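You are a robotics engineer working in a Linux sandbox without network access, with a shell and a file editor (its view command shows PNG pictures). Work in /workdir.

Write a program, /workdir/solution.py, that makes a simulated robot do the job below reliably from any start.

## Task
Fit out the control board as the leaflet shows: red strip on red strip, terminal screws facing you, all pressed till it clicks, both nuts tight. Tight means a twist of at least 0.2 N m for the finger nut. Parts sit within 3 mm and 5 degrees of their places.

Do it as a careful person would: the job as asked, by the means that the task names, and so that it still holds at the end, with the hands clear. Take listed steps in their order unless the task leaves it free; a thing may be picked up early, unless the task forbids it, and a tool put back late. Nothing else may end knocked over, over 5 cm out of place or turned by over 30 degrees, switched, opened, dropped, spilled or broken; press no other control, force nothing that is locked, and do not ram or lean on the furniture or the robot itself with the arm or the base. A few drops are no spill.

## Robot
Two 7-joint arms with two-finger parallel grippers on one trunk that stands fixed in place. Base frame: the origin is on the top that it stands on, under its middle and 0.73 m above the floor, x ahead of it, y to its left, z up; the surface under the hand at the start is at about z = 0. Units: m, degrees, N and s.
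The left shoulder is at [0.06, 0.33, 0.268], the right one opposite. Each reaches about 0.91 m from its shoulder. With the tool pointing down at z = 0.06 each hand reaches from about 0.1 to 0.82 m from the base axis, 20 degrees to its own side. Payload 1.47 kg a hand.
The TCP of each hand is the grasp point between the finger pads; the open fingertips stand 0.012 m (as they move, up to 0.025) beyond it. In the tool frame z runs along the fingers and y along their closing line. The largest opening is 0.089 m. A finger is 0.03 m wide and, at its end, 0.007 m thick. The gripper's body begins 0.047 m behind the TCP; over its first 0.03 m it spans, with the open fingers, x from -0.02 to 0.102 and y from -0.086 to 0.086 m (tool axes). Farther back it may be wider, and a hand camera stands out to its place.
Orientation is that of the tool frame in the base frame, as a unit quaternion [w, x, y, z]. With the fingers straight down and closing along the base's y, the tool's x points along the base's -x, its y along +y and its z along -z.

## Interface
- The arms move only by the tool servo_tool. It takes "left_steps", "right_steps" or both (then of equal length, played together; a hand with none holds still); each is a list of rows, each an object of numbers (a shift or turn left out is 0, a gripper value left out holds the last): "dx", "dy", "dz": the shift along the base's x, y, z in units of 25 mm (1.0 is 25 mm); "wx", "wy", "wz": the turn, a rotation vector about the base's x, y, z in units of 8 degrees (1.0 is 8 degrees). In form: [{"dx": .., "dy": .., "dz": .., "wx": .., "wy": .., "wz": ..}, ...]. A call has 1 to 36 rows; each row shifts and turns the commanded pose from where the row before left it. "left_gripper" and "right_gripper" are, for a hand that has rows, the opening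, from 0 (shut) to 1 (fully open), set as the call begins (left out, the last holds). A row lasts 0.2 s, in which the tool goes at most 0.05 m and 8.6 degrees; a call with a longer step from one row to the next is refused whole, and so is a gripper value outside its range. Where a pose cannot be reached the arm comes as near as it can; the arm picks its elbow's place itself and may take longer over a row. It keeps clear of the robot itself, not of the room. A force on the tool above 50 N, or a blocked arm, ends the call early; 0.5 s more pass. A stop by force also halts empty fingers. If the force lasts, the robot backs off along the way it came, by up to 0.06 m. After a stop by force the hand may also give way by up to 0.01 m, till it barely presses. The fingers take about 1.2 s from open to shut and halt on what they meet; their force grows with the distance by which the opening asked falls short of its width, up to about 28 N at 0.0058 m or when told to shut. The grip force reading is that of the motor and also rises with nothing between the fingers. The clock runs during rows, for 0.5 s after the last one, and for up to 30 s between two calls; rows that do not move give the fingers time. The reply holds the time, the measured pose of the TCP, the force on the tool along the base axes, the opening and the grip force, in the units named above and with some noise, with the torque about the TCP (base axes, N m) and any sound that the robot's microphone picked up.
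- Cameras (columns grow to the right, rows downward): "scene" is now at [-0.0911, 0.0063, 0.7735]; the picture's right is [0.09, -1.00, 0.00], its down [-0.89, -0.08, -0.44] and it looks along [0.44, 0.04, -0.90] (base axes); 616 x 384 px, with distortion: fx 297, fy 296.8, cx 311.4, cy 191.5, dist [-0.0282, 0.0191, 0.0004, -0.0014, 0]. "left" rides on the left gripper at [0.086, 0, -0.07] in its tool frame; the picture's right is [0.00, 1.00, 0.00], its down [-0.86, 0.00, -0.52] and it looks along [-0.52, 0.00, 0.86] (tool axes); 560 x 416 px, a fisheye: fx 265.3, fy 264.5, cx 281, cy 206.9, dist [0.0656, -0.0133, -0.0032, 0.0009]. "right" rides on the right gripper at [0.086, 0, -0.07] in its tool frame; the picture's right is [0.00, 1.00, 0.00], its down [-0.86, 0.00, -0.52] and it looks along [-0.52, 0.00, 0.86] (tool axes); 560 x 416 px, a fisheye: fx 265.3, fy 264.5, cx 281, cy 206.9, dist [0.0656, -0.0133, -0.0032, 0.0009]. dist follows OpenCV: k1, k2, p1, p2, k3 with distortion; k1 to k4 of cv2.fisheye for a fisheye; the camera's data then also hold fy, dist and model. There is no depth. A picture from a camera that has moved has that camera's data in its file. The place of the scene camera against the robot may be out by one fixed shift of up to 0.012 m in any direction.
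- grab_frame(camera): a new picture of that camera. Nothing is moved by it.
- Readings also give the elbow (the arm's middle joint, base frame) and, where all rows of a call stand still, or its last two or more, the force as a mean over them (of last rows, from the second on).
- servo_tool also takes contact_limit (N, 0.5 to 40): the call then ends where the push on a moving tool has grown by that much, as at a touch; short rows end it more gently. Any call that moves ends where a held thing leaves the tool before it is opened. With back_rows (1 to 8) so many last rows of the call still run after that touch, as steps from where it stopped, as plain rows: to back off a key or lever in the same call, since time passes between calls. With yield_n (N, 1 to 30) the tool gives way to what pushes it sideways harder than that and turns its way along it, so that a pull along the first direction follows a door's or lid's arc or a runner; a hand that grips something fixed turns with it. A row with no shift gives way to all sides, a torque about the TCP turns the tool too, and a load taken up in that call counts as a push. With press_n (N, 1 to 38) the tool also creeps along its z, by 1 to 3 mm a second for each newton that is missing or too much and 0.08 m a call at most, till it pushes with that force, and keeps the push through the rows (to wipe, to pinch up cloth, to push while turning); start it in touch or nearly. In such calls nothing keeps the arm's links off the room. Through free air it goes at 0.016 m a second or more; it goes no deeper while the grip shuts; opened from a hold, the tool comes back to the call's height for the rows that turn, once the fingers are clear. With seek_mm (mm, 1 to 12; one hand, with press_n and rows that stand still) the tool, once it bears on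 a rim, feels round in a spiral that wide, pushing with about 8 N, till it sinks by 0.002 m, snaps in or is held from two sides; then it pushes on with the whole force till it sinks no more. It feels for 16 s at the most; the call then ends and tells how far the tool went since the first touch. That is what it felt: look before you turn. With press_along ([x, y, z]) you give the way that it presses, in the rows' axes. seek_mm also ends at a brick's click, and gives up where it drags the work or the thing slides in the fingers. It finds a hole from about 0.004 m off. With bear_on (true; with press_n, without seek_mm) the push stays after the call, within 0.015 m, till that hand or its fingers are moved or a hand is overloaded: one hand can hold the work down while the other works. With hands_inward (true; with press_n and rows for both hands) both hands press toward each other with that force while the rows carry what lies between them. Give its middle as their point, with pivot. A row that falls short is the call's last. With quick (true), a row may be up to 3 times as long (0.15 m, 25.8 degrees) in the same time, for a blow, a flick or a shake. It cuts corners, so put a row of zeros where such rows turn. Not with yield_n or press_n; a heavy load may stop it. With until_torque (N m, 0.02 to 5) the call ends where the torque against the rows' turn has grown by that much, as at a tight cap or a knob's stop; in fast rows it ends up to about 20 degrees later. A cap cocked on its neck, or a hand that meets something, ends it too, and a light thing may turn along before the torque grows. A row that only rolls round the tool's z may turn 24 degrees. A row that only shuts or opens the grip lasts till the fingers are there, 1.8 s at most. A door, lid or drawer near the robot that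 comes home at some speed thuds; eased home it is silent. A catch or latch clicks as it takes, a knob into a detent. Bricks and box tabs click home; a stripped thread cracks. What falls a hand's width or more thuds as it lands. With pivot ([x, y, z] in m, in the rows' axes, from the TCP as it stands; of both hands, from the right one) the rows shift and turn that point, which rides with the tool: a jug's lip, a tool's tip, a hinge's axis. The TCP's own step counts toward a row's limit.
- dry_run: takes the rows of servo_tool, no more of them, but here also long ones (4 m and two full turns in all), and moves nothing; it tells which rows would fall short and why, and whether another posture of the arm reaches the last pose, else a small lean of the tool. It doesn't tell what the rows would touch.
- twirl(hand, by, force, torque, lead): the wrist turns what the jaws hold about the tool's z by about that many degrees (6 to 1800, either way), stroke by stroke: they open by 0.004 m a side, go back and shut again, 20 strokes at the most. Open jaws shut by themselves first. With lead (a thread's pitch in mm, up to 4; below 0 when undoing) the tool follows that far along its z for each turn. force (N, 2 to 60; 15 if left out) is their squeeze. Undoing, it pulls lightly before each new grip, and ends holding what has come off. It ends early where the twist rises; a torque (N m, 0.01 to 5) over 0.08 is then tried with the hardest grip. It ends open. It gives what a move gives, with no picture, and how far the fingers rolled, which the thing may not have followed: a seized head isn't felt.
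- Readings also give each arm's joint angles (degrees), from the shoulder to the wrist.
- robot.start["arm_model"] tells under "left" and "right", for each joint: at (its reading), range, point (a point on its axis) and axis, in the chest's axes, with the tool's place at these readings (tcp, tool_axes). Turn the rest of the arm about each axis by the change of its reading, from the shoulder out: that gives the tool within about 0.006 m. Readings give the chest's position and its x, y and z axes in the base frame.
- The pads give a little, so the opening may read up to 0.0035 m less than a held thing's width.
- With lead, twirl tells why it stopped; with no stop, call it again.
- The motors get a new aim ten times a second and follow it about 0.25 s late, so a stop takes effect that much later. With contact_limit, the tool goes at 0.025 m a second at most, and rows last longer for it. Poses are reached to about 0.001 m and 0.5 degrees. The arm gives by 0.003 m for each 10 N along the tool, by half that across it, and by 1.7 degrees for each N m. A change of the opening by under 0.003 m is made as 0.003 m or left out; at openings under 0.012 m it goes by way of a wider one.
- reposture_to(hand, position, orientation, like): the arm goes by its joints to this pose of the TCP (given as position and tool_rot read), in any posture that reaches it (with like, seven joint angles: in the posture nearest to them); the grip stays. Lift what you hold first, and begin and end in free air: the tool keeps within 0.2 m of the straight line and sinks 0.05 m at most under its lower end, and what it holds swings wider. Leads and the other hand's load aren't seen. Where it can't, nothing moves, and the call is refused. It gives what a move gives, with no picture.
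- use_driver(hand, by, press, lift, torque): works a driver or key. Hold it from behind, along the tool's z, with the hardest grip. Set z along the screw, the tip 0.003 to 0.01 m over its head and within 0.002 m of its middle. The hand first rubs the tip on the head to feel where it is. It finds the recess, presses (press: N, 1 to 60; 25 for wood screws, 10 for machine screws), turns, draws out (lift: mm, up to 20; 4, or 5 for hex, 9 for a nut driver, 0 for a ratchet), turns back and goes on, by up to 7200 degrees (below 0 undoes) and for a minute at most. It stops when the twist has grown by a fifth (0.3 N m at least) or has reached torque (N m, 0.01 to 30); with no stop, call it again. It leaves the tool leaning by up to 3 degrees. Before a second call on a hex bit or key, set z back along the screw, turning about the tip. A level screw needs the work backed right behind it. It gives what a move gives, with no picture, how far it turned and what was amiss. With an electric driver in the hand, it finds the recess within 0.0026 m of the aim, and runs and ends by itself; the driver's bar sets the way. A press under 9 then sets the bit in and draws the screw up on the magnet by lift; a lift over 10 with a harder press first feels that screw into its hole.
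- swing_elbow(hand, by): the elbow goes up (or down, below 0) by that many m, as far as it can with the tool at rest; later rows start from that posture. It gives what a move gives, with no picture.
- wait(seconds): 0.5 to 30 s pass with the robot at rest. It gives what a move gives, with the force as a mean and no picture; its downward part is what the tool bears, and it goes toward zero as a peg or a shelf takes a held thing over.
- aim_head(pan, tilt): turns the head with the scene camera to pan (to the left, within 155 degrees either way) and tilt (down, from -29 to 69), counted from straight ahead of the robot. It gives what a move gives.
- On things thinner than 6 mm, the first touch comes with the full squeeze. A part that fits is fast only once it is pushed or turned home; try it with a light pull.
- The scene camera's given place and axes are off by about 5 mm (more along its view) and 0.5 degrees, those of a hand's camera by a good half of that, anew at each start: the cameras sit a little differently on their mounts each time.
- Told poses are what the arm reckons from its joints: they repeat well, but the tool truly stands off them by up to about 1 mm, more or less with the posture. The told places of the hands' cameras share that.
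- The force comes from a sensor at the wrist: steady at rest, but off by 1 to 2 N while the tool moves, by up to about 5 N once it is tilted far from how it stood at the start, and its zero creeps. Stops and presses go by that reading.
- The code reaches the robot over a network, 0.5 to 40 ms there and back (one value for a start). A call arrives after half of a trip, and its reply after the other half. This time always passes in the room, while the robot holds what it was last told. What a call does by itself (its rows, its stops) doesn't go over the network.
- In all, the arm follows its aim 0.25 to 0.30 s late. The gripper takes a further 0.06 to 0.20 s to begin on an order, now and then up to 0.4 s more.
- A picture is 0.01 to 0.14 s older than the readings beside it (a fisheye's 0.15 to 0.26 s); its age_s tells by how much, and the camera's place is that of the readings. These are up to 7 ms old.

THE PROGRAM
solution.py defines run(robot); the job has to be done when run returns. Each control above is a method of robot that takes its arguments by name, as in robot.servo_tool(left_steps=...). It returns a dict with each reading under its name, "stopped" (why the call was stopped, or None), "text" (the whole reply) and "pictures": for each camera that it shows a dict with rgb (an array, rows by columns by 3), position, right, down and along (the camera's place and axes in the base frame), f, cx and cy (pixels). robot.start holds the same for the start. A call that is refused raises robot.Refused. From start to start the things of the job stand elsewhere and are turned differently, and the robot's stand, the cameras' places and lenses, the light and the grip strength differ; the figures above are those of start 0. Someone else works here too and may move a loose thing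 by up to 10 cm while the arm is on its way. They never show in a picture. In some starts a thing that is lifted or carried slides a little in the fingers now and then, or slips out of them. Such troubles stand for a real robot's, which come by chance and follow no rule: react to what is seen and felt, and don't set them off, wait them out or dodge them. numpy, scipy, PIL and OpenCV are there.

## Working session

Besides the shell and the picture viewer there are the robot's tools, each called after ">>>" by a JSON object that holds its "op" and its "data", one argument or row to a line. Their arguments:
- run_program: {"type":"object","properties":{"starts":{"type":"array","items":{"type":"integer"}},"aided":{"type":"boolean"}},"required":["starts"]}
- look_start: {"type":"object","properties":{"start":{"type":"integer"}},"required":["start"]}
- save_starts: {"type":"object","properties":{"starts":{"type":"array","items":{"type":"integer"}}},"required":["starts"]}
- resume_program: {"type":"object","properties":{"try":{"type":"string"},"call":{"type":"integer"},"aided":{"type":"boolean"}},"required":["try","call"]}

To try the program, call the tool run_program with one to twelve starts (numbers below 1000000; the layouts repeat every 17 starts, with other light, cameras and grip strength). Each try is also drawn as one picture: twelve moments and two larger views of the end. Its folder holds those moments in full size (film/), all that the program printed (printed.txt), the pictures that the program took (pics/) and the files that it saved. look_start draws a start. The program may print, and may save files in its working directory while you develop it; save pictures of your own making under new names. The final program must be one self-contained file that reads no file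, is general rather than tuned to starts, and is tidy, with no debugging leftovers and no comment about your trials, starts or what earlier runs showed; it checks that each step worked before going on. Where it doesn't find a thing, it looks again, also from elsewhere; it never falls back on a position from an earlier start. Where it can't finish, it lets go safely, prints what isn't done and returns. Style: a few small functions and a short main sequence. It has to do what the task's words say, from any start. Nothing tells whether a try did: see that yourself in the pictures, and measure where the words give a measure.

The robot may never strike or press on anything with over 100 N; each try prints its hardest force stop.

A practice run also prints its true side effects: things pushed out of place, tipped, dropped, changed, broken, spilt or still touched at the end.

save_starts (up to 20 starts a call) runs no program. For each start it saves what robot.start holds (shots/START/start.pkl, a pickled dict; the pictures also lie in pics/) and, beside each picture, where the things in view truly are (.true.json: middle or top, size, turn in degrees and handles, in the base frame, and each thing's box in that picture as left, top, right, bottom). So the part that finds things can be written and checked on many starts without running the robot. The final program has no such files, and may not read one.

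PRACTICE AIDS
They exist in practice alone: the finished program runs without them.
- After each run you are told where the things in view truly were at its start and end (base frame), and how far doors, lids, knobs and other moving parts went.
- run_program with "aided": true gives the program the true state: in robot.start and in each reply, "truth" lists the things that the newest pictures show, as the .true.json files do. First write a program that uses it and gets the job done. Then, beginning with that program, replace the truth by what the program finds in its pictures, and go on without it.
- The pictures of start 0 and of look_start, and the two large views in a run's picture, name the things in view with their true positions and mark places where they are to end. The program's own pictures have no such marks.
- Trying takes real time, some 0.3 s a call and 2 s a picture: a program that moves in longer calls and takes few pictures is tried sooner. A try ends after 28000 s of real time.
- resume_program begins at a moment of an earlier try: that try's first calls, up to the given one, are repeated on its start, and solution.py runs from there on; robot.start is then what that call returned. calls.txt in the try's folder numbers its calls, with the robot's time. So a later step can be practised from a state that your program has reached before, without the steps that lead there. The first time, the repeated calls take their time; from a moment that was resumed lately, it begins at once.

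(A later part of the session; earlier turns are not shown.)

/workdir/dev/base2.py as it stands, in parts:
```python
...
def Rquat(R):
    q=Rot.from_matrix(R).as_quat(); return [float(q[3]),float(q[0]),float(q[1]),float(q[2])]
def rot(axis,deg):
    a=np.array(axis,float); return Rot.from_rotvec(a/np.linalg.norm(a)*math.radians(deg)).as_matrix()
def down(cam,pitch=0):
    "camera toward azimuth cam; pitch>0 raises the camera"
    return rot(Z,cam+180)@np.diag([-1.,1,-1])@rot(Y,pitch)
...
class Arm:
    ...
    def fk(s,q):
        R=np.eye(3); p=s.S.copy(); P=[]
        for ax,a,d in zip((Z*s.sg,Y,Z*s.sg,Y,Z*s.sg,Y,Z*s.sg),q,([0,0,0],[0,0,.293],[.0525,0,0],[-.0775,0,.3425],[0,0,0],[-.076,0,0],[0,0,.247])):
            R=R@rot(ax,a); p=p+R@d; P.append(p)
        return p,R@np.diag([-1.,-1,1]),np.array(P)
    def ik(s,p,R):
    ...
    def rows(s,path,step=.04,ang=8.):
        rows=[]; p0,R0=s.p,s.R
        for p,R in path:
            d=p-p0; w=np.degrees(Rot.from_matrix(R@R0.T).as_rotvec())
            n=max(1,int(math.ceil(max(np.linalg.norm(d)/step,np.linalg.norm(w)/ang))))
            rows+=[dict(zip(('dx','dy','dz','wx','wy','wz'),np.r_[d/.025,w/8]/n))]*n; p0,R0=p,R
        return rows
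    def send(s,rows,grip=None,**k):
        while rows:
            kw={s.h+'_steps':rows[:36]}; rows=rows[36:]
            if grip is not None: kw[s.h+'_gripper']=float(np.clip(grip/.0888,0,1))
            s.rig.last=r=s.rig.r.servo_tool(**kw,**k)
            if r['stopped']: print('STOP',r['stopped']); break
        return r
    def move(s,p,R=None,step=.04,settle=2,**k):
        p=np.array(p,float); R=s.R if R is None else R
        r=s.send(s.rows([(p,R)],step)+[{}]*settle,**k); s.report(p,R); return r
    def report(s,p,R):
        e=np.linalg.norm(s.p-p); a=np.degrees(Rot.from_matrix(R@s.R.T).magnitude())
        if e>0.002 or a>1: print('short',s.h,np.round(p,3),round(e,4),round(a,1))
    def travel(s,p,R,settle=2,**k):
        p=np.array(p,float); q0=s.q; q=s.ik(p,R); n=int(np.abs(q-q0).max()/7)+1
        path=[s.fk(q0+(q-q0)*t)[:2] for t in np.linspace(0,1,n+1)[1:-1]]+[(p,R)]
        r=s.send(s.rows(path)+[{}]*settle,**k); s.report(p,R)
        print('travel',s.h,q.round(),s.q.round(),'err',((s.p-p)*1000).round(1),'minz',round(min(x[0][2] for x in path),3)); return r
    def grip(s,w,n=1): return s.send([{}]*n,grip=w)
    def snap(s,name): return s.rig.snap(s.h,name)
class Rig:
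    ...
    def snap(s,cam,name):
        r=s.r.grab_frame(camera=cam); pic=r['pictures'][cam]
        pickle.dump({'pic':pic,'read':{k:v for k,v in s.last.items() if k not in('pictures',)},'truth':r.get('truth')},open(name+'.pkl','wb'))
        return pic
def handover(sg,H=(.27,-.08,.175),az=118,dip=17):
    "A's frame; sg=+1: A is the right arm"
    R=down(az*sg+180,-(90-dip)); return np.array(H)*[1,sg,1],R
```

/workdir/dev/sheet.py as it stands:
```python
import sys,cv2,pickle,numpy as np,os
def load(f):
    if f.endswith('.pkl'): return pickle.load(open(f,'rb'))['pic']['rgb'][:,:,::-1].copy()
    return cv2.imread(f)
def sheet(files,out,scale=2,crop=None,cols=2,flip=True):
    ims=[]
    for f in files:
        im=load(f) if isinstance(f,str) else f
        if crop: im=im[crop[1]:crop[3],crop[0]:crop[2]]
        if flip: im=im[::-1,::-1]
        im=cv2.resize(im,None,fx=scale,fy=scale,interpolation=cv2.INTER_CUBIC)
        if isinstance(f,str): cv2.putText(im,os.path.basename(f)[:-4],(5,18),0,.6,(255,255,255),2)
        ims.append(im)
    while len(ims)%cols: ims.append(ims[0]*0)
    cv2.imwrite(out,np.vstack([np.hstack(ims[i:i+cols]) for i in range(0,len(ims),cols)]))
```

```bash
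cd /workdir; cat dev/e1.py | tail -18; python -c "
exec(open('dev/sheet.py').read())
sheet([f'runs/002_start0/{n}_{a}.pkl' for n in ('drv','gold','term','fuse') for a in (0,90,-90)],'v/a.png',scale=3.5,crop=(221,150,341,260),cols=6)
"
```

```text
    print(r['text']); print(r.keys(), list(r['pictures'].keys()), time.time()-t)
    # leaflet
    b.go('right',[0.42,0.02,0.22],down(0,25)); print(b.last['text'])
    r=robot.grab_frame(camera='right'); print(r.keys(), r['text']); print(json.dumps(r.get('truth')))
    b.go('right',[0.38,0.03,0.16],down(0,-31)); b.snap('right','board_top')
    b.go('right',[0.33,0.06,0.08],down(0,0)); b.snap('right','board_a')
    b.go('right',[0.33,-0.01,0.08],down(0,0)); b.snap('right','board_b')
    b.go('right',[0.38,0.08,0.07],down(0,0)); b.snap('right','board_c')
    b.go('right',[0.38,-0.02,0.07],down(0,0)); b.snap('right','board_d')
    for nm,(x,y) in dict(drv=(0.28,-0.115),gold=(0.282,-0.288),term=(0.213,-0.235),fuse=(0.219,-0.092)).items():
        for yaw in (0,90,-90):
            b.go('right',[x,y,0.08],down(yaw,0))
            b.go('right',[x,y,0.035],down(yaw,0)); b.snap('right',f'{nm}_{yaw}')
            print(nm,yaw,b.last['right_joint angles'])
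            b.go('right',[x,y,0.08],down(yaw,0))
            if yaw==90: b.go('right',[x,y,0.08],down(0,0))
        b.go('right',[x,y,0.08],down(0,0))
    print(time.time()-t)
```

View /workdir/v/a.png

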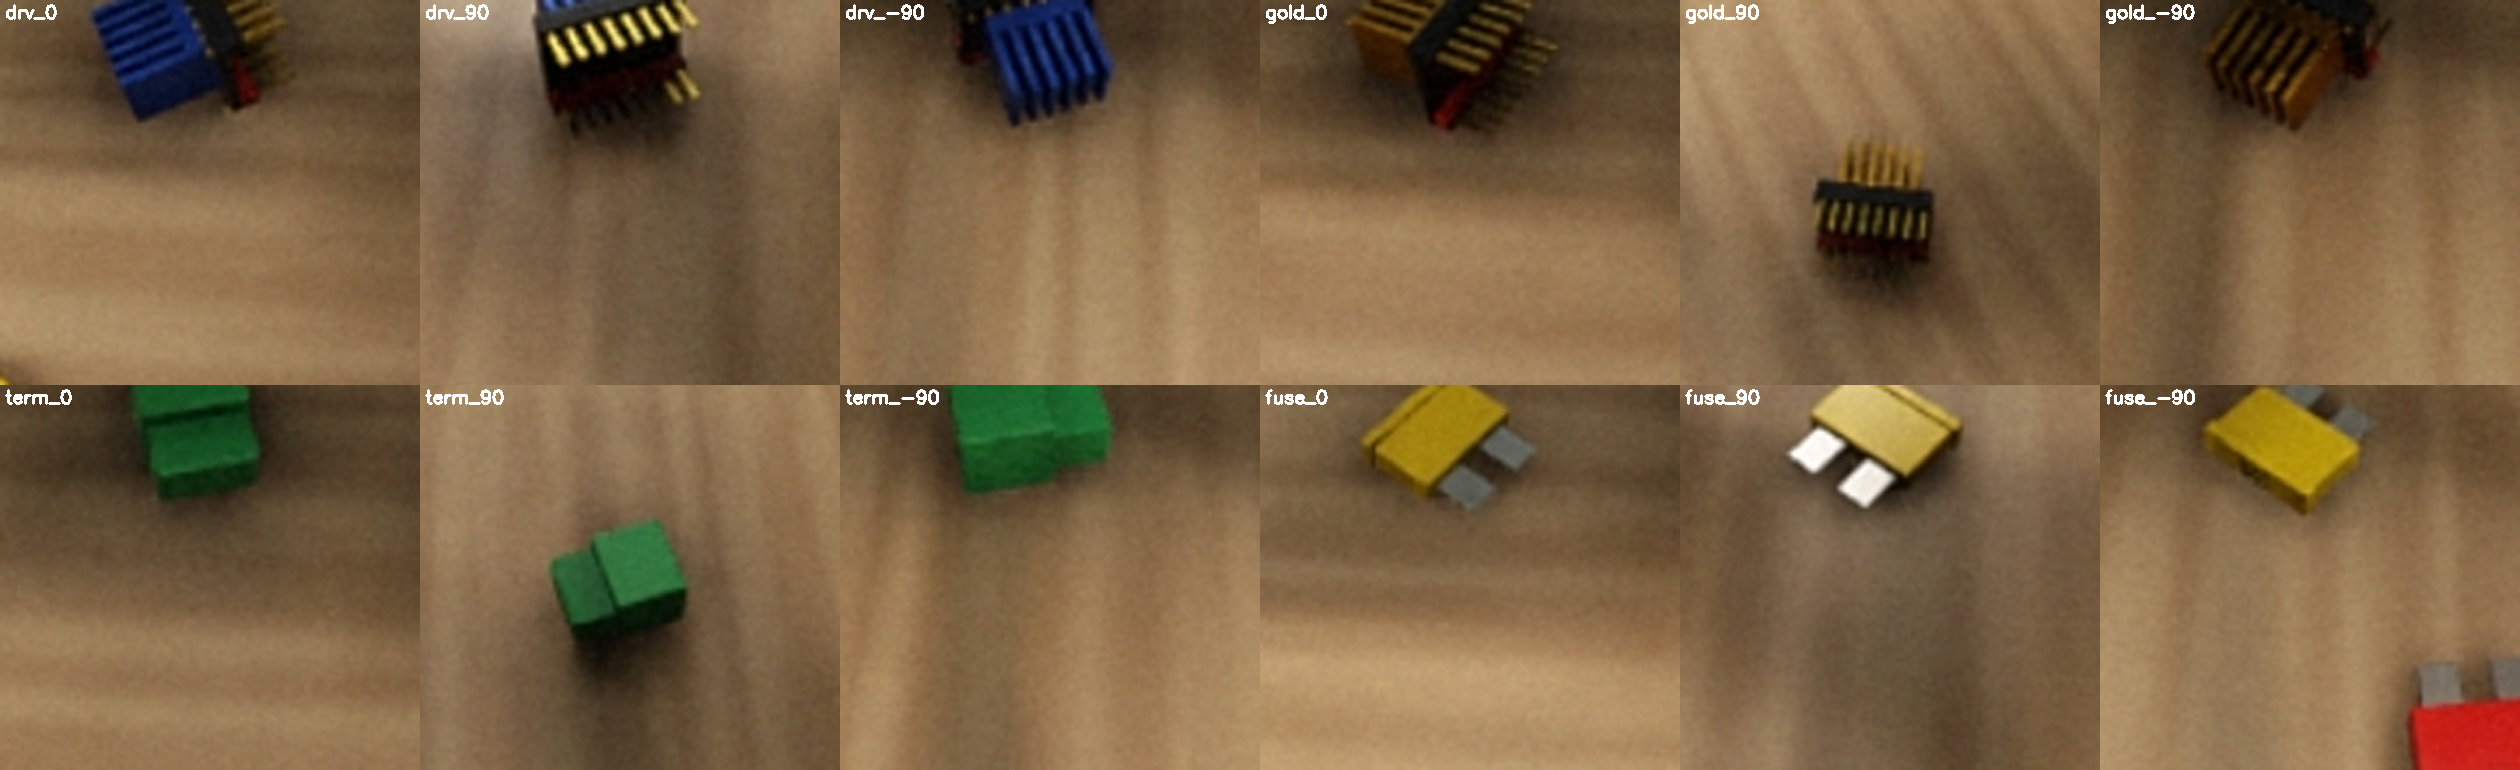

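```bash
cd /workdir; python -c "
exec(open('dev/sheet.py').read())
sheet([f'runs/005_start0/{n}.pkl' for n in ('pick2','hoA','hoB0','hoB2','hoB4','hoB5','hoA1','hoA30','hoA32')],'v/a.png',scale=1.1,cols=3,flip=False)
"; tail -40 runs/005_start0/printed.txt | cut -c1-300
```

```text
right_ft_force: [1.6, -3.2, 1.9]
right_mean force: [1.54, -3.23, 1.99]
right_wrist_torque: [-0.19, -0.12, -0.05]
right_opening: 0.0
right_grip_force: 21.6
right_joint angles: [6.7, 5.3, -3.8, 146.7, 61.7, 93.6, 24.5]
right_elbow: [0.1391, -0.3239, 0.5548]
left joints allow a turn about the tool's z of: [270.0, -80.0]
chest position: [-0.0001, -0.0002, 0.2681]
chest axes: [[1.0, 0.0, 0.0], [0.0, 1.0, 0.0], [0.0, 0.0, 1.0]]
head pan, tilt: [5.3, 63.7]
time_s: 137.4
left_position: [0.2676, -0.0761, 0.2169]
left_tool_rot: [0.085, 0.962, 0.259, 0.024]
left_ft_force: [0.3, 0.1, 0.2]
left_mean force: [0.23, 0.03, 0.25]
left_wrist_torque: [0.0, 0.05, 0.01]
left_opening: 0.0
left_grip_force: 22.9
left_joint angles: [56.2, -8.7, 6.8, 131.2, 0.5, 47.4, 92.9]
left_elbow: [0.059, 0.321, 0.566]
right_position: [0.2804, -0.0982, 0.1783]
right_tool_rot: [-0.323, 0.663, -0.382, -0.557]
right_ft_force: [1.6, -3.2, 2.1]
right_mean force: [1.52, -3.22, 2.01]
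right_wrist_torque: [-0.2, -0.14, -0.06]
right_opening: 0.03
right_grip_force: 0.1
right_joint angles: [6.7, 5.3, -3.8, 146.7, 61.7, 93.6, 24.5]
right_elbow: [0.1391, -0.3239, 0.5548]
right joints allow a turn about the tool's z of: [150.0, -200.0]
chest position: [-0.0001, -0.0002, 0.2681]
chest axes: [[1.0, 0.0, 0.0], [0.0, 1.0, 0.0], [0.0, 0.0, 1.0]]
head pan, tilt: [5.3, 63.7]
0.0
travel left [ 63. -11.   0. 129.  -1.  53. -86.] [ 76. -12. -13. 129.  -4.  53. -84.] err [0.6 0.3 0.1] minz 0.246
travel left [ 63. -11.   0. 129.  -1.  53. -41.] [ 71. -12.  -7. 129.  -3.  53. -40.] err [-0.5  0.3  0.6] minz 0.246
travel left [ 63. -11.   0. 129.  -1.  53.   4.] [ 65. -12.  -2. 129.  -1.  52.   4.] err [ 0.3 -0.4  0.4] minz 0.246
travel left [ 63. -11.   0. 129.  -1.  53.  49.] [ 64. -11.  -1. 129.  -1.  52.  49.] err [ 0.1 -0.3 -0.5] minz 0.246
166.72377562522888
```

View /workdir/v/a.png

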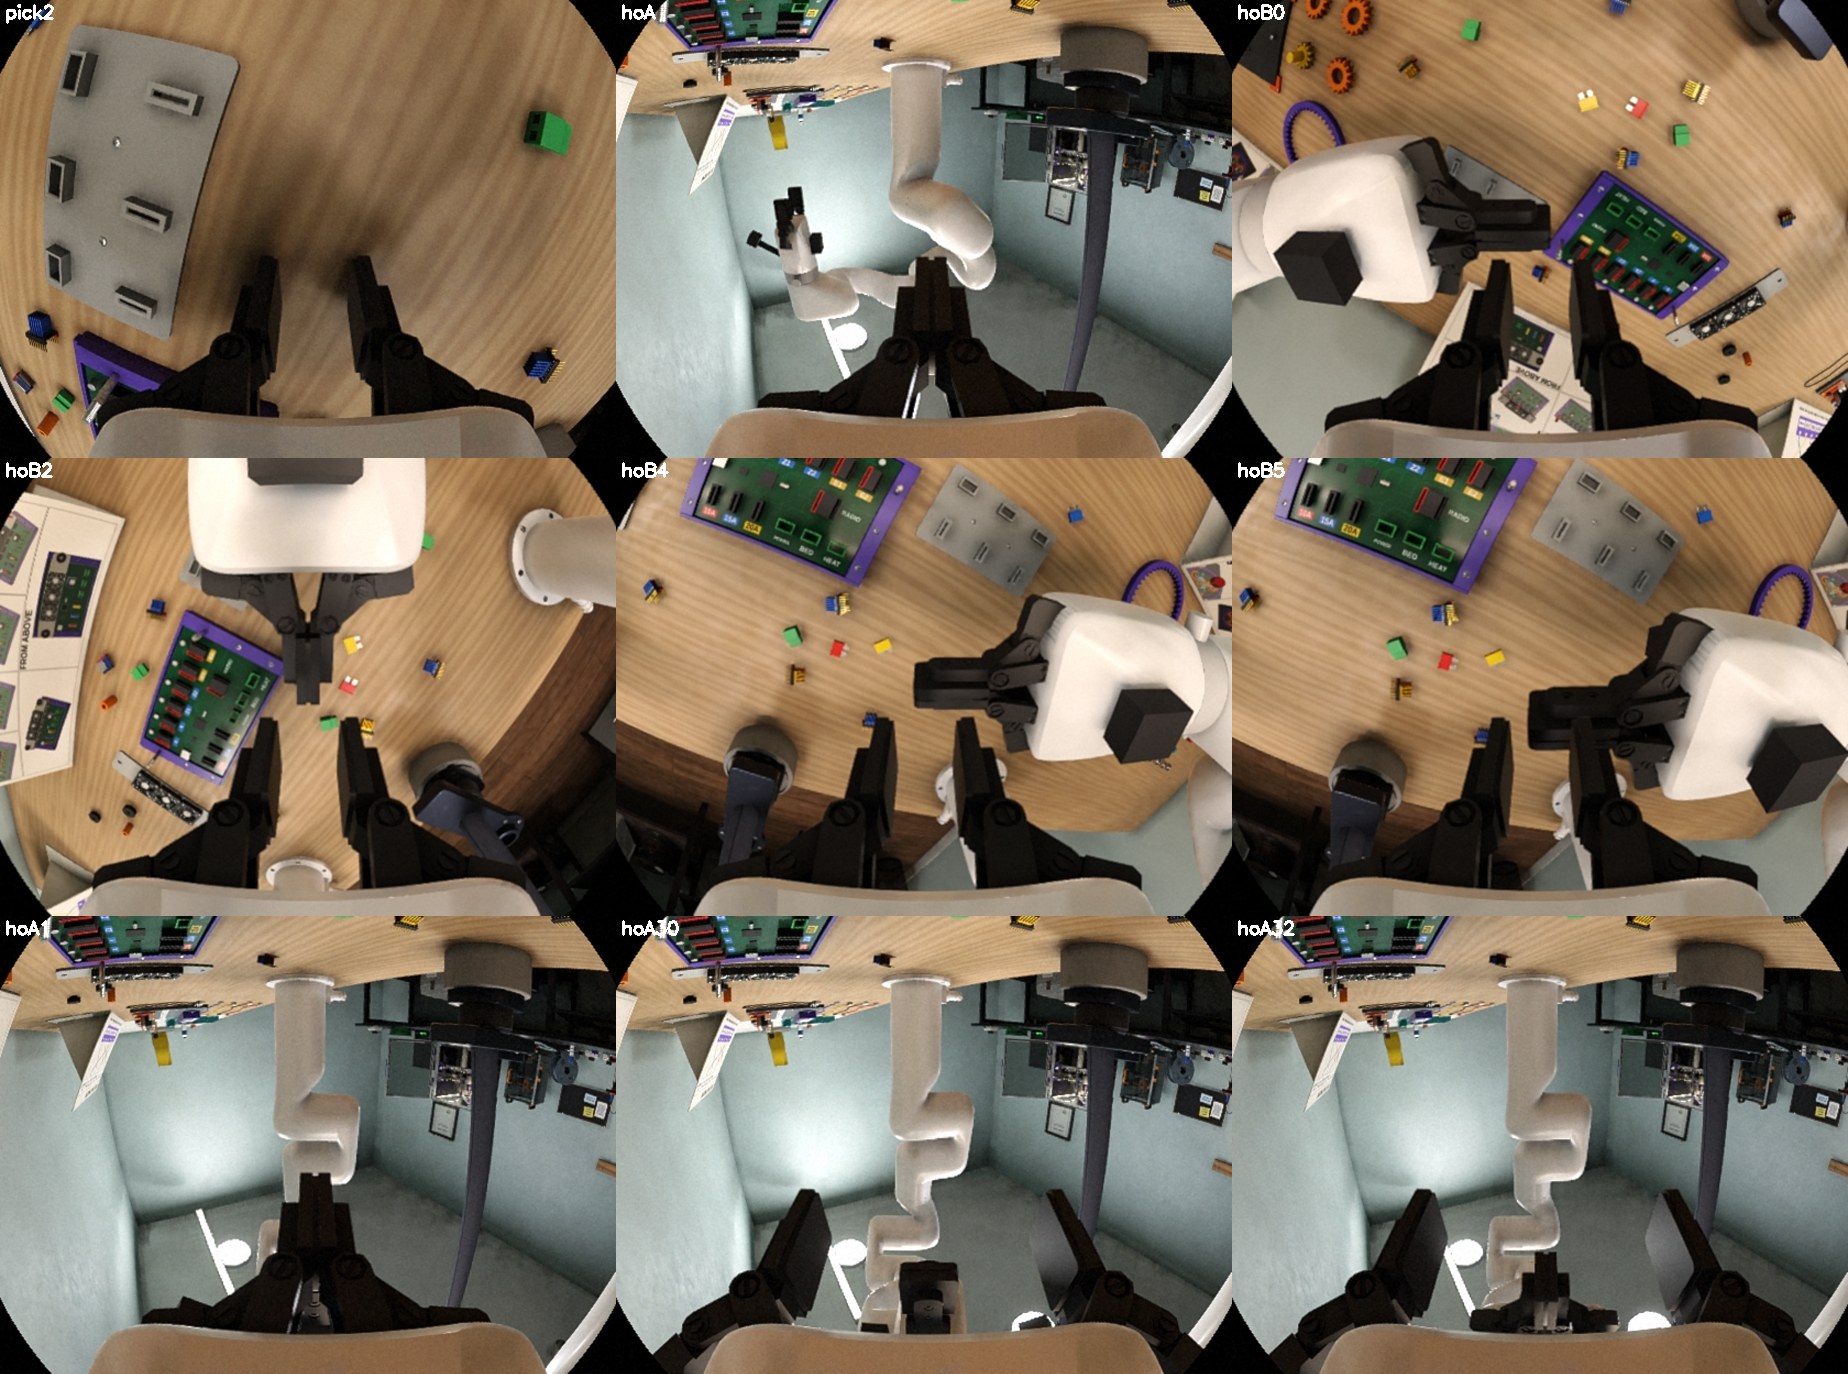

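```bash
cd /workdir; ls runs/002_start0/pics | head -20; python -c "
import cv2,glob
f=sorted(glob.glob('runs/002_start0/pics/*right.png'))
print(f[:3])
im=cv2.imread(f[1]);im=im[::-1,::-1] if False else im
cv2.imwrite('v/a.png',cv2.resize(im,None,fx=3,fy=3,interpolation=cv2.INTER_CUBIC))
"
```

```text
000_left.json
000_left.png
000_right.json
000_right.png
000_scene.json
000_scene.png
003_right.json
003_right.png
005_right.json
005_right.png
008_right.json
008_right.png
010_right.json
010_right.png
012_right.json
012_right.png
014_right.json
014_right.png
018_right.json
018_right.png
['runs/002_start0/pics/000_right.png', 'runs/002_start0/pics/003_right.png', 'runs/002_start0/pics/005_right.png']
```

View /workdir/v/a.png

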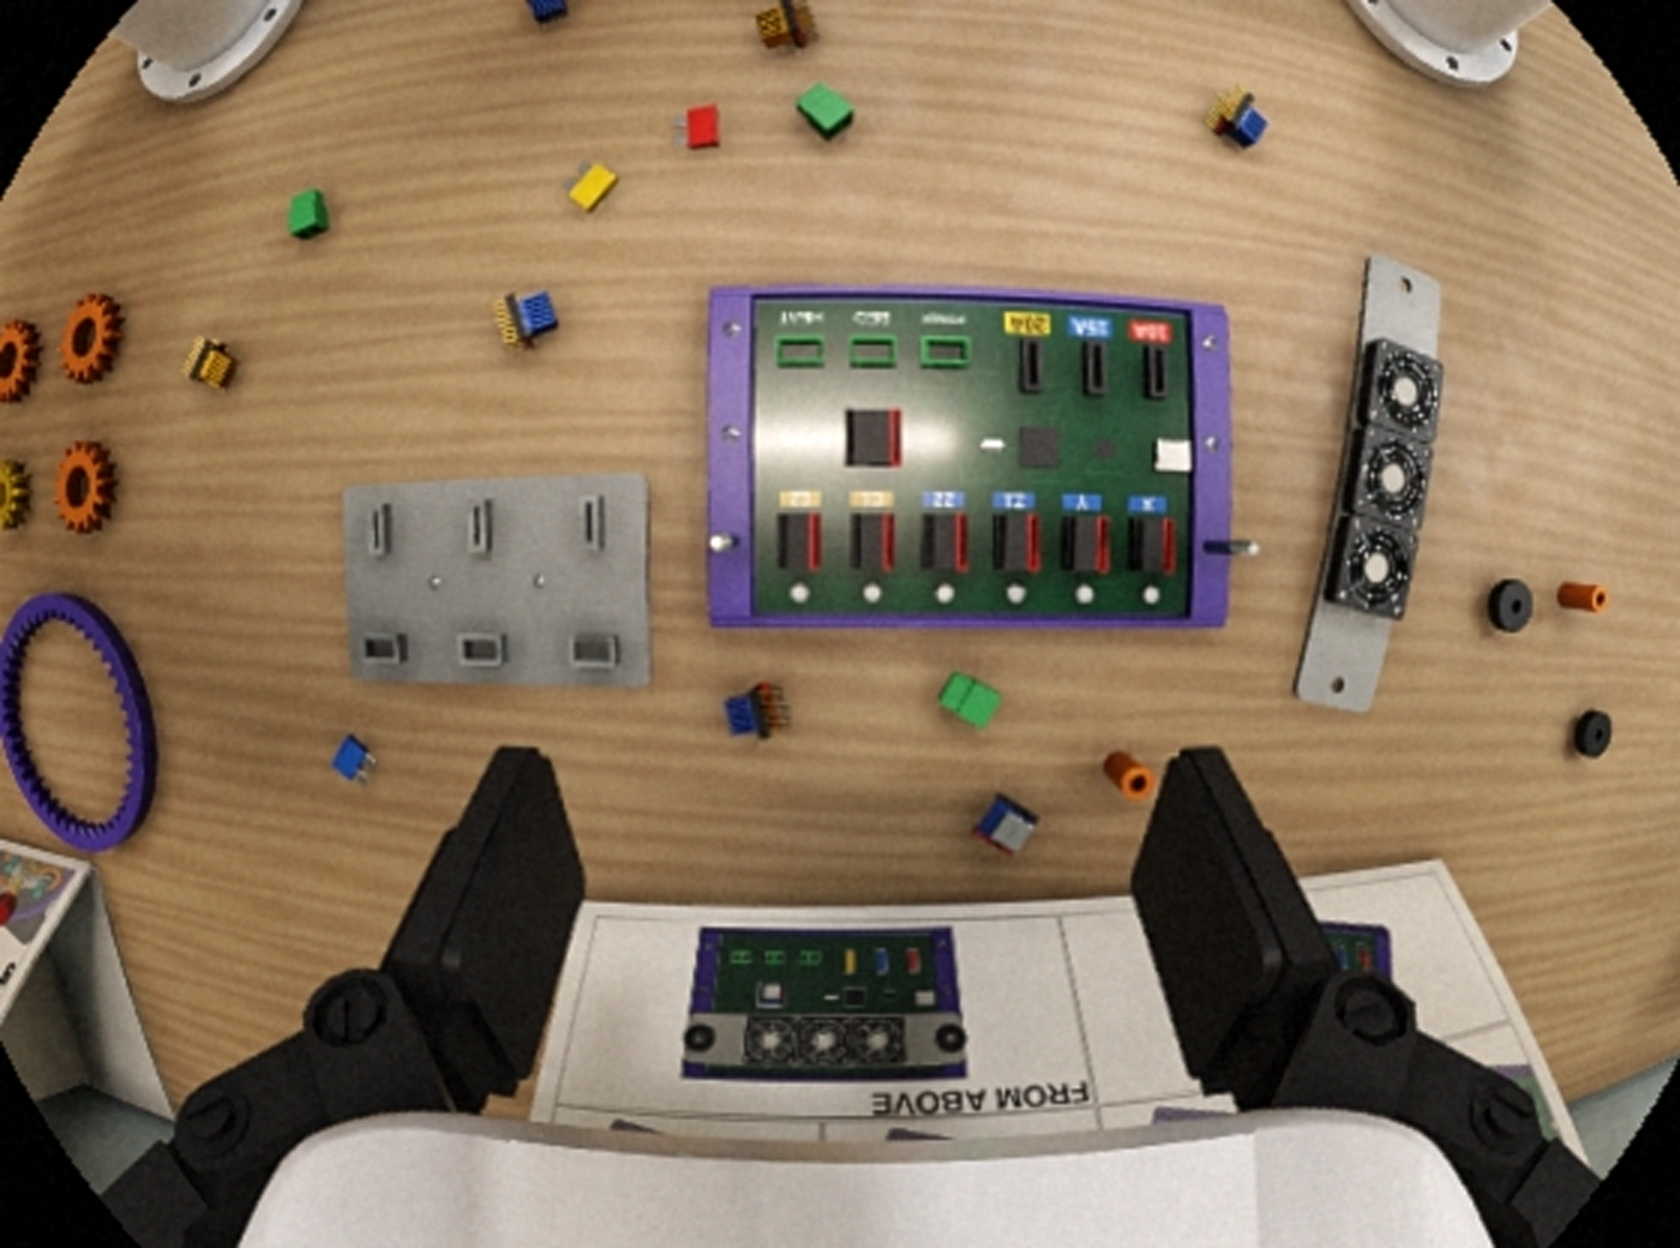

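```bash
cd /workdir; cat > dev/e4.py <<'EOF'
def tip(w): return .012+math.sqrt(.055**2-(.035465-(.0888-w)/2)**2)-.042039
def find(g,a,name,near):
    r=g.r.grab_frame(camera=a.h)
    T=[t for t in r['truth'] if t['name']==name] if isinstance(r['truth'],list) else [t for t in r['truth']['things'] if t['name']==name]
    if not T: return None
    return min(T,key=lambda t:np.hypot(t['centre'][0]-near[0],t['centre'][1]-near[1]))
def orbit(g,a,c,name,yaws,dist=.115,pitch=8):
    for yw in yaws:
        az=math.degrees(math.atan2(c[1]-a.S[1],c[0]-a.S[0]))
        R=down(az+yw,pitch); p=np.array(c)-R@np.array([.022,0,.022])+[0,0,0.012]
        a.travel(p,R,settle=3); a.snap(f'{name}_{yw}')
def run(robot):
    g=Rig(robot); t=time.time(); L,Rr=g.L,g.R
    park=lambda a:a.travel([0.30,-a.sg*0.45,0.25],down(-a.sg*20),grip=.088)
    park(Rr)
    for nm,c in dict(radio=(.492,.085,.012),pillar=(.392,.396,.026),bridge=(.341,.26,.014),bridgeA=(.25,.279,.014),nut=(.40,.36,.02),stud=(.374,.164,.06)).items():
        L.travel([c[0],c[1],.12],down(-30))
        orbit(g,L,c,nm,(-120,-40,40,120))
        L.move(L.p+[0,0,.05])
    park(L)
    for nm,name,near,A,B,hd,pitch,e,w,wb,hh in (('drv','blue motor driver',(.28,-.115),Rr,L,0,12,.0005,.020,.013,.0075),('fuse','twenty amp fuse',(.219,-.092),L,Rr,180,0,.0025,.019,.005,.0025),('term','terminal block',(.191,.008),L,Rr,-90,0,.0025,.015,.012,.006)):
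        c=np.array([near[0],near[1],.01])
        A.travel([c[0],c[1],.12],down(math.degrees(math.atan2(c[1]-A.S[1],c[0]-A.S[0]))))
        for it in range(3):
            T=find(g,A,name,c); c=np.array(T['centre']); R=down(T['yaw']+hd+180,pitch); xa,ya,za=R.T
            edge=c-xa*e
            p=edge+xa*.015; p=p+za*((.0008-edge[2])/za[2])-za*tip(w)
            A.travel(p-za*.03,R,grip=.032)
            T2=find(g,A,name,c)
            if np.linalg.norm(np.array(T2['centre'])-c)<.002: break
            c=np.array(T2['centre'])
        print(T)
        orbit(g,A,c,nm,(-120,-60,0,60,120))
        A.travel(p-za*.03,R,grip=.032)
        r=A.move(p,R,contact_limit=6); print(r['stopped'],A.p-p,A.F); A.snap(nm+'_pick2')
        r=A.grip(0); print(A.w,r[A.h+'_grip_force'],A.F); A.snap(nm+'_pick3')
        A.move(p+[0,0,.1]); A.snap(nm+'_pick4'); print(A.w)
        H,RA=handover(A.sg,(.27,-.08,.19),120,10); xa,ya,za=RA.T
        A.travel(H+.015*xa-(tip(w)+.0008-hh)*za,RA); A.snap(nm+'_hoA')
        RB=lambda xb:np.c_[xb,np.cross(xa,xb),xa]
        ya=ya*A.sg
        B.travel(H-.16*xa+[0,.05*A.sg,0],RB(ya),grip=.06)
        for i,an in enumerate((0,45,90,135,180)):
            xb=rot(xa,an if (np.cross(xa,ya)@za>0) else -an)@ya
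            if an==90: pass
            q=B.ik(H-.05*xa,RB(xb))
            if abs(q[6])>150: continue
            B.travel(H-.05*xa-.02*xb,RB(xb),settle=3); B.snap(f'{nm}_hoB{i}')
        B.travel(H-.05*xa,RB(-ya),grip=wb+.012)
        pB=H-xa*(tip(wb)+.001)
        B.move(pB-xa*.02,RB(-ya)); B.snap(nm+'_hoB5')
        r=B.move(pB,RB(-ya),contact_limit=6); print(r['stopped'],B.p-pB); B.snap(nm+'_hoB6'); A.snap(nm+'_hoA1')
        r=B.grip(0); print('B',B.w,r[B.h+'_grip_force'],A.F,B.F); B.snap(nm+'_hoB7')
        r=A.grip(.04); B.snap(nm+'_hoB8')
        B.move(pB-xa*.03,settle=3); B.snap(nm+'_hoB9'); print(B.w)
        A.move(A.p-za*.04-xa*0.0,grip=.088)
        B.move(pB+za*.0+xa*.0,settle=3)
        for i,an in enumerate((0,45,90,135,180)):
            xb=rot(xa,an if (np.cross(xa,-ya)@za<0) else -an)@-ya
            B.travel(pB,RB(xb),settle=3); A.snap(f'{nm}_hoA3{i}')
        A.move(A.p-za*.04); park(A)
        spot={'drv':(.30,-.2),'fuse':(.27,-.12),'term':(.22,.10)}[nm]
        B.travel([spot[0],spot[1],.10],down(0),settle=3); B.snap(nm+'_held')
        r=B.move([spot[0],spot[1],.015],contact_limit=3); print('touch',r['stopped'],B.p,B.F,tip(B.w)); B.snap(nm+'_stand')
        B.grip(.04); B.move(B.p+[0,0,.03]); orbit(g,B,[spot[0],spot[1],.02],nm+'up',(-120,-40,40,120)); B.move(B.p+[0,0,.08]); park(B)
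    print(time.time()-t)
EOF
sed -i "s/^        print('travel'/        if np.abs(q-s.q).max()>40: print('travel'/" dev/base2.py
cat dev/base2.py dev/e4.py > solution.py
```

```text
(no output)
```

>>> {"op": "run_program", "data": {
  "starts": [0],
  "aided": true
}}

```text
start 0: the program crashed; ended at 97 s after 37 calls; force stops 2, the hardest at 59 N; side effects: none; picture: runs/006_start0/film.png
truly, at the start (base frame, m): bridge pillar middle [0.392, 0.396, 0.013], turned 100.0 degrees; bridge pillar middle [0.469, 0.136, 0.013], turned -34.0 degrees; fan bridge middle [0.341, 0.26, 0.007], turned -12.0 degrees; blue motor driver middle [0.179, 0.193, 0.007], turned 58.0 degrees; blue motor driver middle [0.443, -0.018, 0.007], turned -76.0 degrees; blue motor driver middle [0.117, -0.12, 0.007], turned 14.0 degrees; blue motor driver middle [0.28, -0.115, 0.007], turned 111.0 degrees; gold motor driver middle [0.282, -0.288, 0.007], turned 57.0 degrees; gold motor driver middle [0.146, -0.008, 0.007], turned -76.0 degrees; radio module middle [0.492, 0.085, 0.007], turned 147.0 degrees; ten amp fuse middle [0.196, -0.046, 0.002], turned -86.0 degrees; fifteen amp fuse middle [0.473, -0.211, 0.002], turned 52.0 degrees; twenty amp fuse middle [0.219, -0.092, 0.002], turned -130.0 degrees; terminal block middle [0.437, 0.068, 0.006], turned 151.0 degrees; terminal block middle [0.213, -0.235, 0.006], turned 102.0 degrees; terminal block middle [0.191, 0.008, 0.006], turned 132.0 degrees
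truly, at the end (base frame, m): bridge pillar middle [0.392, 0.396, 0.013], turned 100.0 degrees; bridge pillar middle [0.428, 0.212, 0.007], turned 87.0 degrees; fan bridge middle [0.341, 0.26, 0.007], turned -12.0 degrees; blue motor driver middle [0.179, 0.193, 0.007], turned 58.0 degrees; blue motor driver middle [0.463, -0.027, 0.007], turned -144.0 degrees; blue motor driver middle [0.117, -0.12, 0.007], turned 14.0 degrees; blue motor driver middle [0.28, -0.115, 0.007], turned 111.0 degrees; gold motor driver middle [0.282, -0.288, 0.007], turned 57.0 degrees; gold motor driver middle [0.146, -0.008, 0.007], turned -76.0 degrees; radio module middle [0.486, 0.101, 0.007], turned 133.0 degrees; ten amp fuse middle [0.196, -0.046, 0.002], turned -86.0 degrees; fifteen amp fuse middle [0.473, -0.211, 0.002], turned 52.0 degrees; twenty amp fuse middle [0.219, -0.092, 0.002], turned -130.0 degrees; terminal block middle [0.44, 0.065, 0.006], turned 155.0 degrees; terminal block middle [0.213, -0.235, 0.006], turned 102.0 degrees; terminal block middle [0.191, 0.008, 0.006], turned 132.0 degrees
travel left [ 30.  13.   0. 120.  -0.  47.  -0.] [-24.  23.  57. 119. -24.  51.  17.] err [ 0.3 -0.1 -0.4] minz 0.12
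travel left [  25.   26.    0.  114.    9.   45. -132.] [-34.  54.  68. 111. -50.  60. -92.] err [ 0.5 -0.2  0.8] minz 0.043
STOP stopped in row 6 (left hand): the force on the tool passed its limit at 58 N (the readings are from after the stop); the commanded pose is now the measured one
short left [0.483 0.108 0.043] 0.0481 60.7
travel left [ 27.  17.   0. 132.  13.  26. -54.] [-28.  51.  63. 117. -49.  54. -67.] err [-15.5 -36.7 -27. ] minz -0.024
STOP stopped in row 5 (left hand): the force on the tool passed its limit at 59 N (the readings are from after the stop); the commanded pose is now the measured one
short left [0.468 0.08  0.043] 0.0399 117.2
travel left [ 33.  17.   0. 132. -13.  26.  54.] [-21.  45.  58. 119. -49.  50. -40.] err [ -9.1 -25.8 -29. ] minz -0.033
short left [0.492 0.06  0.043] 0.0013 1.2
travel left [ 18. -18.   0. 173. -17.  20.  60.] [-12. -21.  42. 173.  22.  20.  34.] err [ 0.3 -0.  -0.5] minz 0.045
travel left [ 21.  -6.   0. 158. -12.  33. 137.] [-45. -17.  71. 158.  17.  34. 116.] err [-0.4 -0.6  0.2] minz 0.045
Traceback (most recent call last):
  File "solution.py", line 97, in run
    orbit(g,L,c,nm,(-120,-40,40,120))
    ~~~~~^^^^^^^^^^^^^^^^^^^^^^^^^^^^
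  File "solution.py", line 90, in orbit
    a.travel(p,R,settle=3); a.snap(f'{name}_{yw}')
    ~~~~~~~~^^^^^^^^^^^^^^
  File "solution.py", line 64, in travel
    p=np.array(p,float); q0=s.q; q=s.ik(p,R); n=int(np.abs(q-q0).max()/7)+1
                                                           ~^~~
TypeError: unsupported operand type(s) for -: 'NoneType' and 'float'
```

```bash
cd /workdir; python - <<'EOF'
s=open('dev/base2.py').read()
a=s.index("    def travel(s"); b=s.index("    def grip(s")
s=s[:a]+'''    def reposture(s,p,R):
        q=s.ik(np.array(p,float),R); t0=s.rig.last['time_s']; t=time.time()
        try: s.rig.last=s.rig.r.reposture_to(hand=s.h,position=[float(x) for x in p],orientation=Rquat(R),like=[float(x) for x in q])
        except s.rig.r.Refused as e: print('refused',e); return False
        print('reposture',s.h,q.round(),s.q.round(),round(s.rig.last['time_s']-t0,1),round(time.time()-t,1)); return True
    def elbow_off(s):
        q=s.ik(s.p,s.R)
        return np.zeros(3) if q is None else s.fk(q)[2][2]-np.array(s.rig.last[s.h+'_elbow'])
    def travel(s,p,R,settle=2,**k):
        p=np.array(p,float); q0=s.ik(s.p,s.R); q=s.ik(p,R)
        if q is None: print('no ik',p); return
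        if q0 is None: q0=s.q
        n=int(np.abs(q-q0).max()/7)+1
        cyl=lambda p:np.array([math.hypot(*(p-s.S)[:2]),math.atan2((p-s.S)[1],(p-s.S)[0]),p[2]])
        c0,c1=cyl(s.p),cyl(p); path=[]
        for t in np.linspace(0,1,n+1)[1:-1]:
            c=c0+(c1-c0)*t; path.append((np.array([s.S[0]+c[0]*math.cos(c[1]),s.S[1]+c[0]*math.sin(c[1]),c[2]]),s.fk(q0+(q-q0)*t)[1]))
        r=s.send(s.rows(path+[(p,R)])+[{}]*settle,**k); s.report(p,R)
        e=s.elbow_off()
        if np.linalg.norm(e)>.08:
            q1=s.q; t0=s.rig.last['time_s']; s.rig.last=s.rig.r.swing_elbow(hand=s.h,by=float(max(e[2],.01)+.02))
            print('swing',s.h,q.round(),q1.round(),s.q.round(),e.round(3),s.elbow_off().round(3),round(s.rig.last['time_s']-t0,1))
        return r
'''+s[b:]
open('dev/base2.py','w').write(s)
s=open('dev/e4.py').read()
s=s.replace("    park(Rr)\n    for nm,c","    for a in (L,Rr): a.reposture([0.30,-a.sg*0.45,0.3],down(-a.sg*20))\n    for nm,c")
s=s.replace("bridgeA=(.25,.279,.014)","bridgeA=(.43,.24,.014)").replace("        a.travel(p,R,settle=3); a.snap(f'{name}_{yw}')","        if a.travel(p,R,settle=3): a.snap(f'{name}_{yw}')")
s=s.replace("nut=(.40,.36,.02)","nut=(.40,.36,.026)")
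open('dev/e4.py','w').write(s)
EOF
cat dev/base2.py dev/e4.py > solution.py
```

```text
(no output)
```

>>> {"op": "run_program", "data": {
  "starts": [0],
  "aided": true
}}

```text
start 0: the program ran to its end; ended at 566 s after 305 calls; force stops 0; side effects: none; picture: runs/007_start0/film.png
truly, at the start (base frame, m): bridge pillar middle [0.392, 0.396, 0.013], turned 100.0 degrees; bridge pillar middle [0.469, 0.136, 0.013], turned -34.0 degrees; fan bridge middle [0.341, 0.26, 0.007], turned -12.0 degrees; blue motor driver middle [0.179, 0.193, 0.007], turned 58.0 degrees; blue motor driver middle [0.443, -0.018, 0.007], turned -76.0 degrees; blue motor driver middle [0.117, -0.12, 0.007], turned 14.0 degrees; blue motor driver middle [0.28, -0.115, 0.007], turned 111.0 degrees; gold motor driver middle [0.282, -0.288, 0.007], turned 57.0 degrees; gold motor driver middle [0.146, -0.008, 0.007], turned -76.0 degrees; radio module middle [0.492, 0.085, 0.007], turned 147.0 degrees; ten amp fuse middle [0.196, -0.046, 0.002], turned -86.0 degrees; fifteen amp fuse middle [0.473, -0.211, 0.002], turned 52.0 degrees; twenty amp fuse middle [0.219, -0.092, 0.002], turned -130.0 degrees; terminal block middle [0.437, 0.068, 0.006], turned 151.0 degrees; terminal block middle [0.213, -0.235, 0.006], turned 102.0 degrees; terminal block middle [0.191, 0.008, 0.006], turned 132.0 degrees
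truly, at the end (base frame, m): bridge pillar middle [0.392, 0.396, 0.013], turned 100.0 degrees; bridge pillar middle [0.469, 0.136, 0.013], turned -34.0 degrees; fan bridge middle [0.341, 0.26, 0.007], turned -12.0 degrees; blue motor driver middle [0.179, 0.193, 0.007], turned 58.0 degrees; blue motor driver middle [0.443, -0.018, 0.007], turned -76.0 degrees; blue motor driver middle [0.117, -0.12, 0.007], turned 14.0 degrees; blue motor driver middle [0.302, -0.2, 0.012], turned -90.0 degrees; gold motor driver middle [0.282, -0.288, 0.007], turned 57.0 degrees; gold motor driver middle [0.143, -0.018, 0.007], turned -85.0 degrees; radio module middle [0.492, 0.085, 0.007], turned 147.0 degrees; ten amp fuse middle [0.196, -0.046, 0.002], turned -86.0 degrees; fifteen amp fuse middle [0.473, -0.211, 0.002], turned 52.0 degrees; twenty amp fuse middle [0.268, -0.121, 0.002], turned 78.0 degrees; terminal block middle [0.437, 0.068, 0.006], turned 151.0 degrees; terminal block middle [0.213, -0.235, 0.006], turned 102.0 degrees; terminal block middle [0.013, 0.13, 0.006], turned -95.0 degrees
, 0.002], 'size': [0.005, 0.019, 0.019], 'yaw': -130.0, 'tilt': 88, 'foot_top_z': [-0.001, 0.005]}
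swing left [  65.   20.    0.  125.   10.   39. -133.] [  20.   28.   45.  125.  -21.   41. -111.] [  36.   23.   28.  126.   -7.   39. -121.] [-0.084 -0.042  0.016] [-0.047 -0.023  0.005] 1.1
None [ 0.0006  0.0002 -0.0002] [ 0.   0.3 -0.4]
0.0185 27.9 [-0.1  0.3  0.1]
0.0185
None [-0.0003  0.0003  0.0002]
B 0.0052 26.3 [ 0.3  2.3 -1.1] [-0.2 -0.4  1. ]
0.0052
swing left [-27. -42.   0. 149.  -0.  73.  -7.] [  0. -46. -21. 148. -15.  76.   9.] [-13. -43. -11. 149.  -7.  74.   1.] [ 0.034 -0.092  0.013] [ 0.019 -0.044  0.003] 1.0
STOP stopped in row 3 (right hand): the force on the tool changed by as much as was asked; the commanded pose now lies on the row's line, as far along as the tool got
short right [ 0.27  -0.12   0.015] 0.0225 0.0
touch stopped in row 3 (right hand): the force on the tool changed by as much as was asked; the commanded pose now lies on the row's line, as far along as the tool got [ 0.2695 -0.1201  0.0375] [0.1 0.  1. ] 0.024594943432631695
swing right [-27. -42.   0. 149.   0.  73.  -7.] [ -3. -45. -18. 149. -13.  75.   7.] [-13. -43. -11. 149.  -8.  74.   1.] [0.029 0.076 0.009] [0.018 0.043 0.003] 1.0
{'name': 'terminal block', 'centre': [0.191, 0.008, 0.006], 'size': [0.015, 0.012, 0.021], 'yaw': 132.0, 'tilt': 90, 'foot_top_z': [0.0, 0.012]}
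swing left [ 70.  -2.   0. 153.  -0.  29. -68.] [-27.  24.  92. 151. -41.  38. -38.] [-35.   9. 102. 153. -19.  30. -54.] [-0.113 -0.043  0.026] [-0.046 -0.017  0.004] 1.1
None [-0.0001 -0.0003 -0.    ] [0.  0.  0.1]
0.0152 27.9 [0.  0.1 0.1]
0.0152
None [-0.0003 -0.0004 -0.0001]
B 0.0126 27.9 [ 0.1 -0.3 -0.5] [1.  2.3 0.6]
0.0126
swing left [-27. -42.   0. 149.  -0.  73.  -7.] [-73. -54.  34. 147.  27.  82. -35.] [-44. -44.  14. 149.  10.  74. -17.] [-0.11   0.138  0.042] [-0.032  0.054  0.005] 1.2
STOP stopped in row 7 (right hand): the held thing left the tool; the commanded pose is now the measured one
short right [0.22 0.1  0.1 ] 0.0941 111.2
STOP stopped in row 5 (right hand): the force on the tool changed by as much as was asked; the commanded pose now lies on the row's line, as far along as the tool got
short right [0.22  0.1   0.015] 0.011 0.2
touch stopped in row 5 (right hand): the force on the tool changed by as much as was asked; the commanded pose now lies on the row's line, as far along as the tool got [0.2219 0.0982 0.0257] [ 0.2 -0.6  1.6] 0.024230381560876472
524.6584544181824
```

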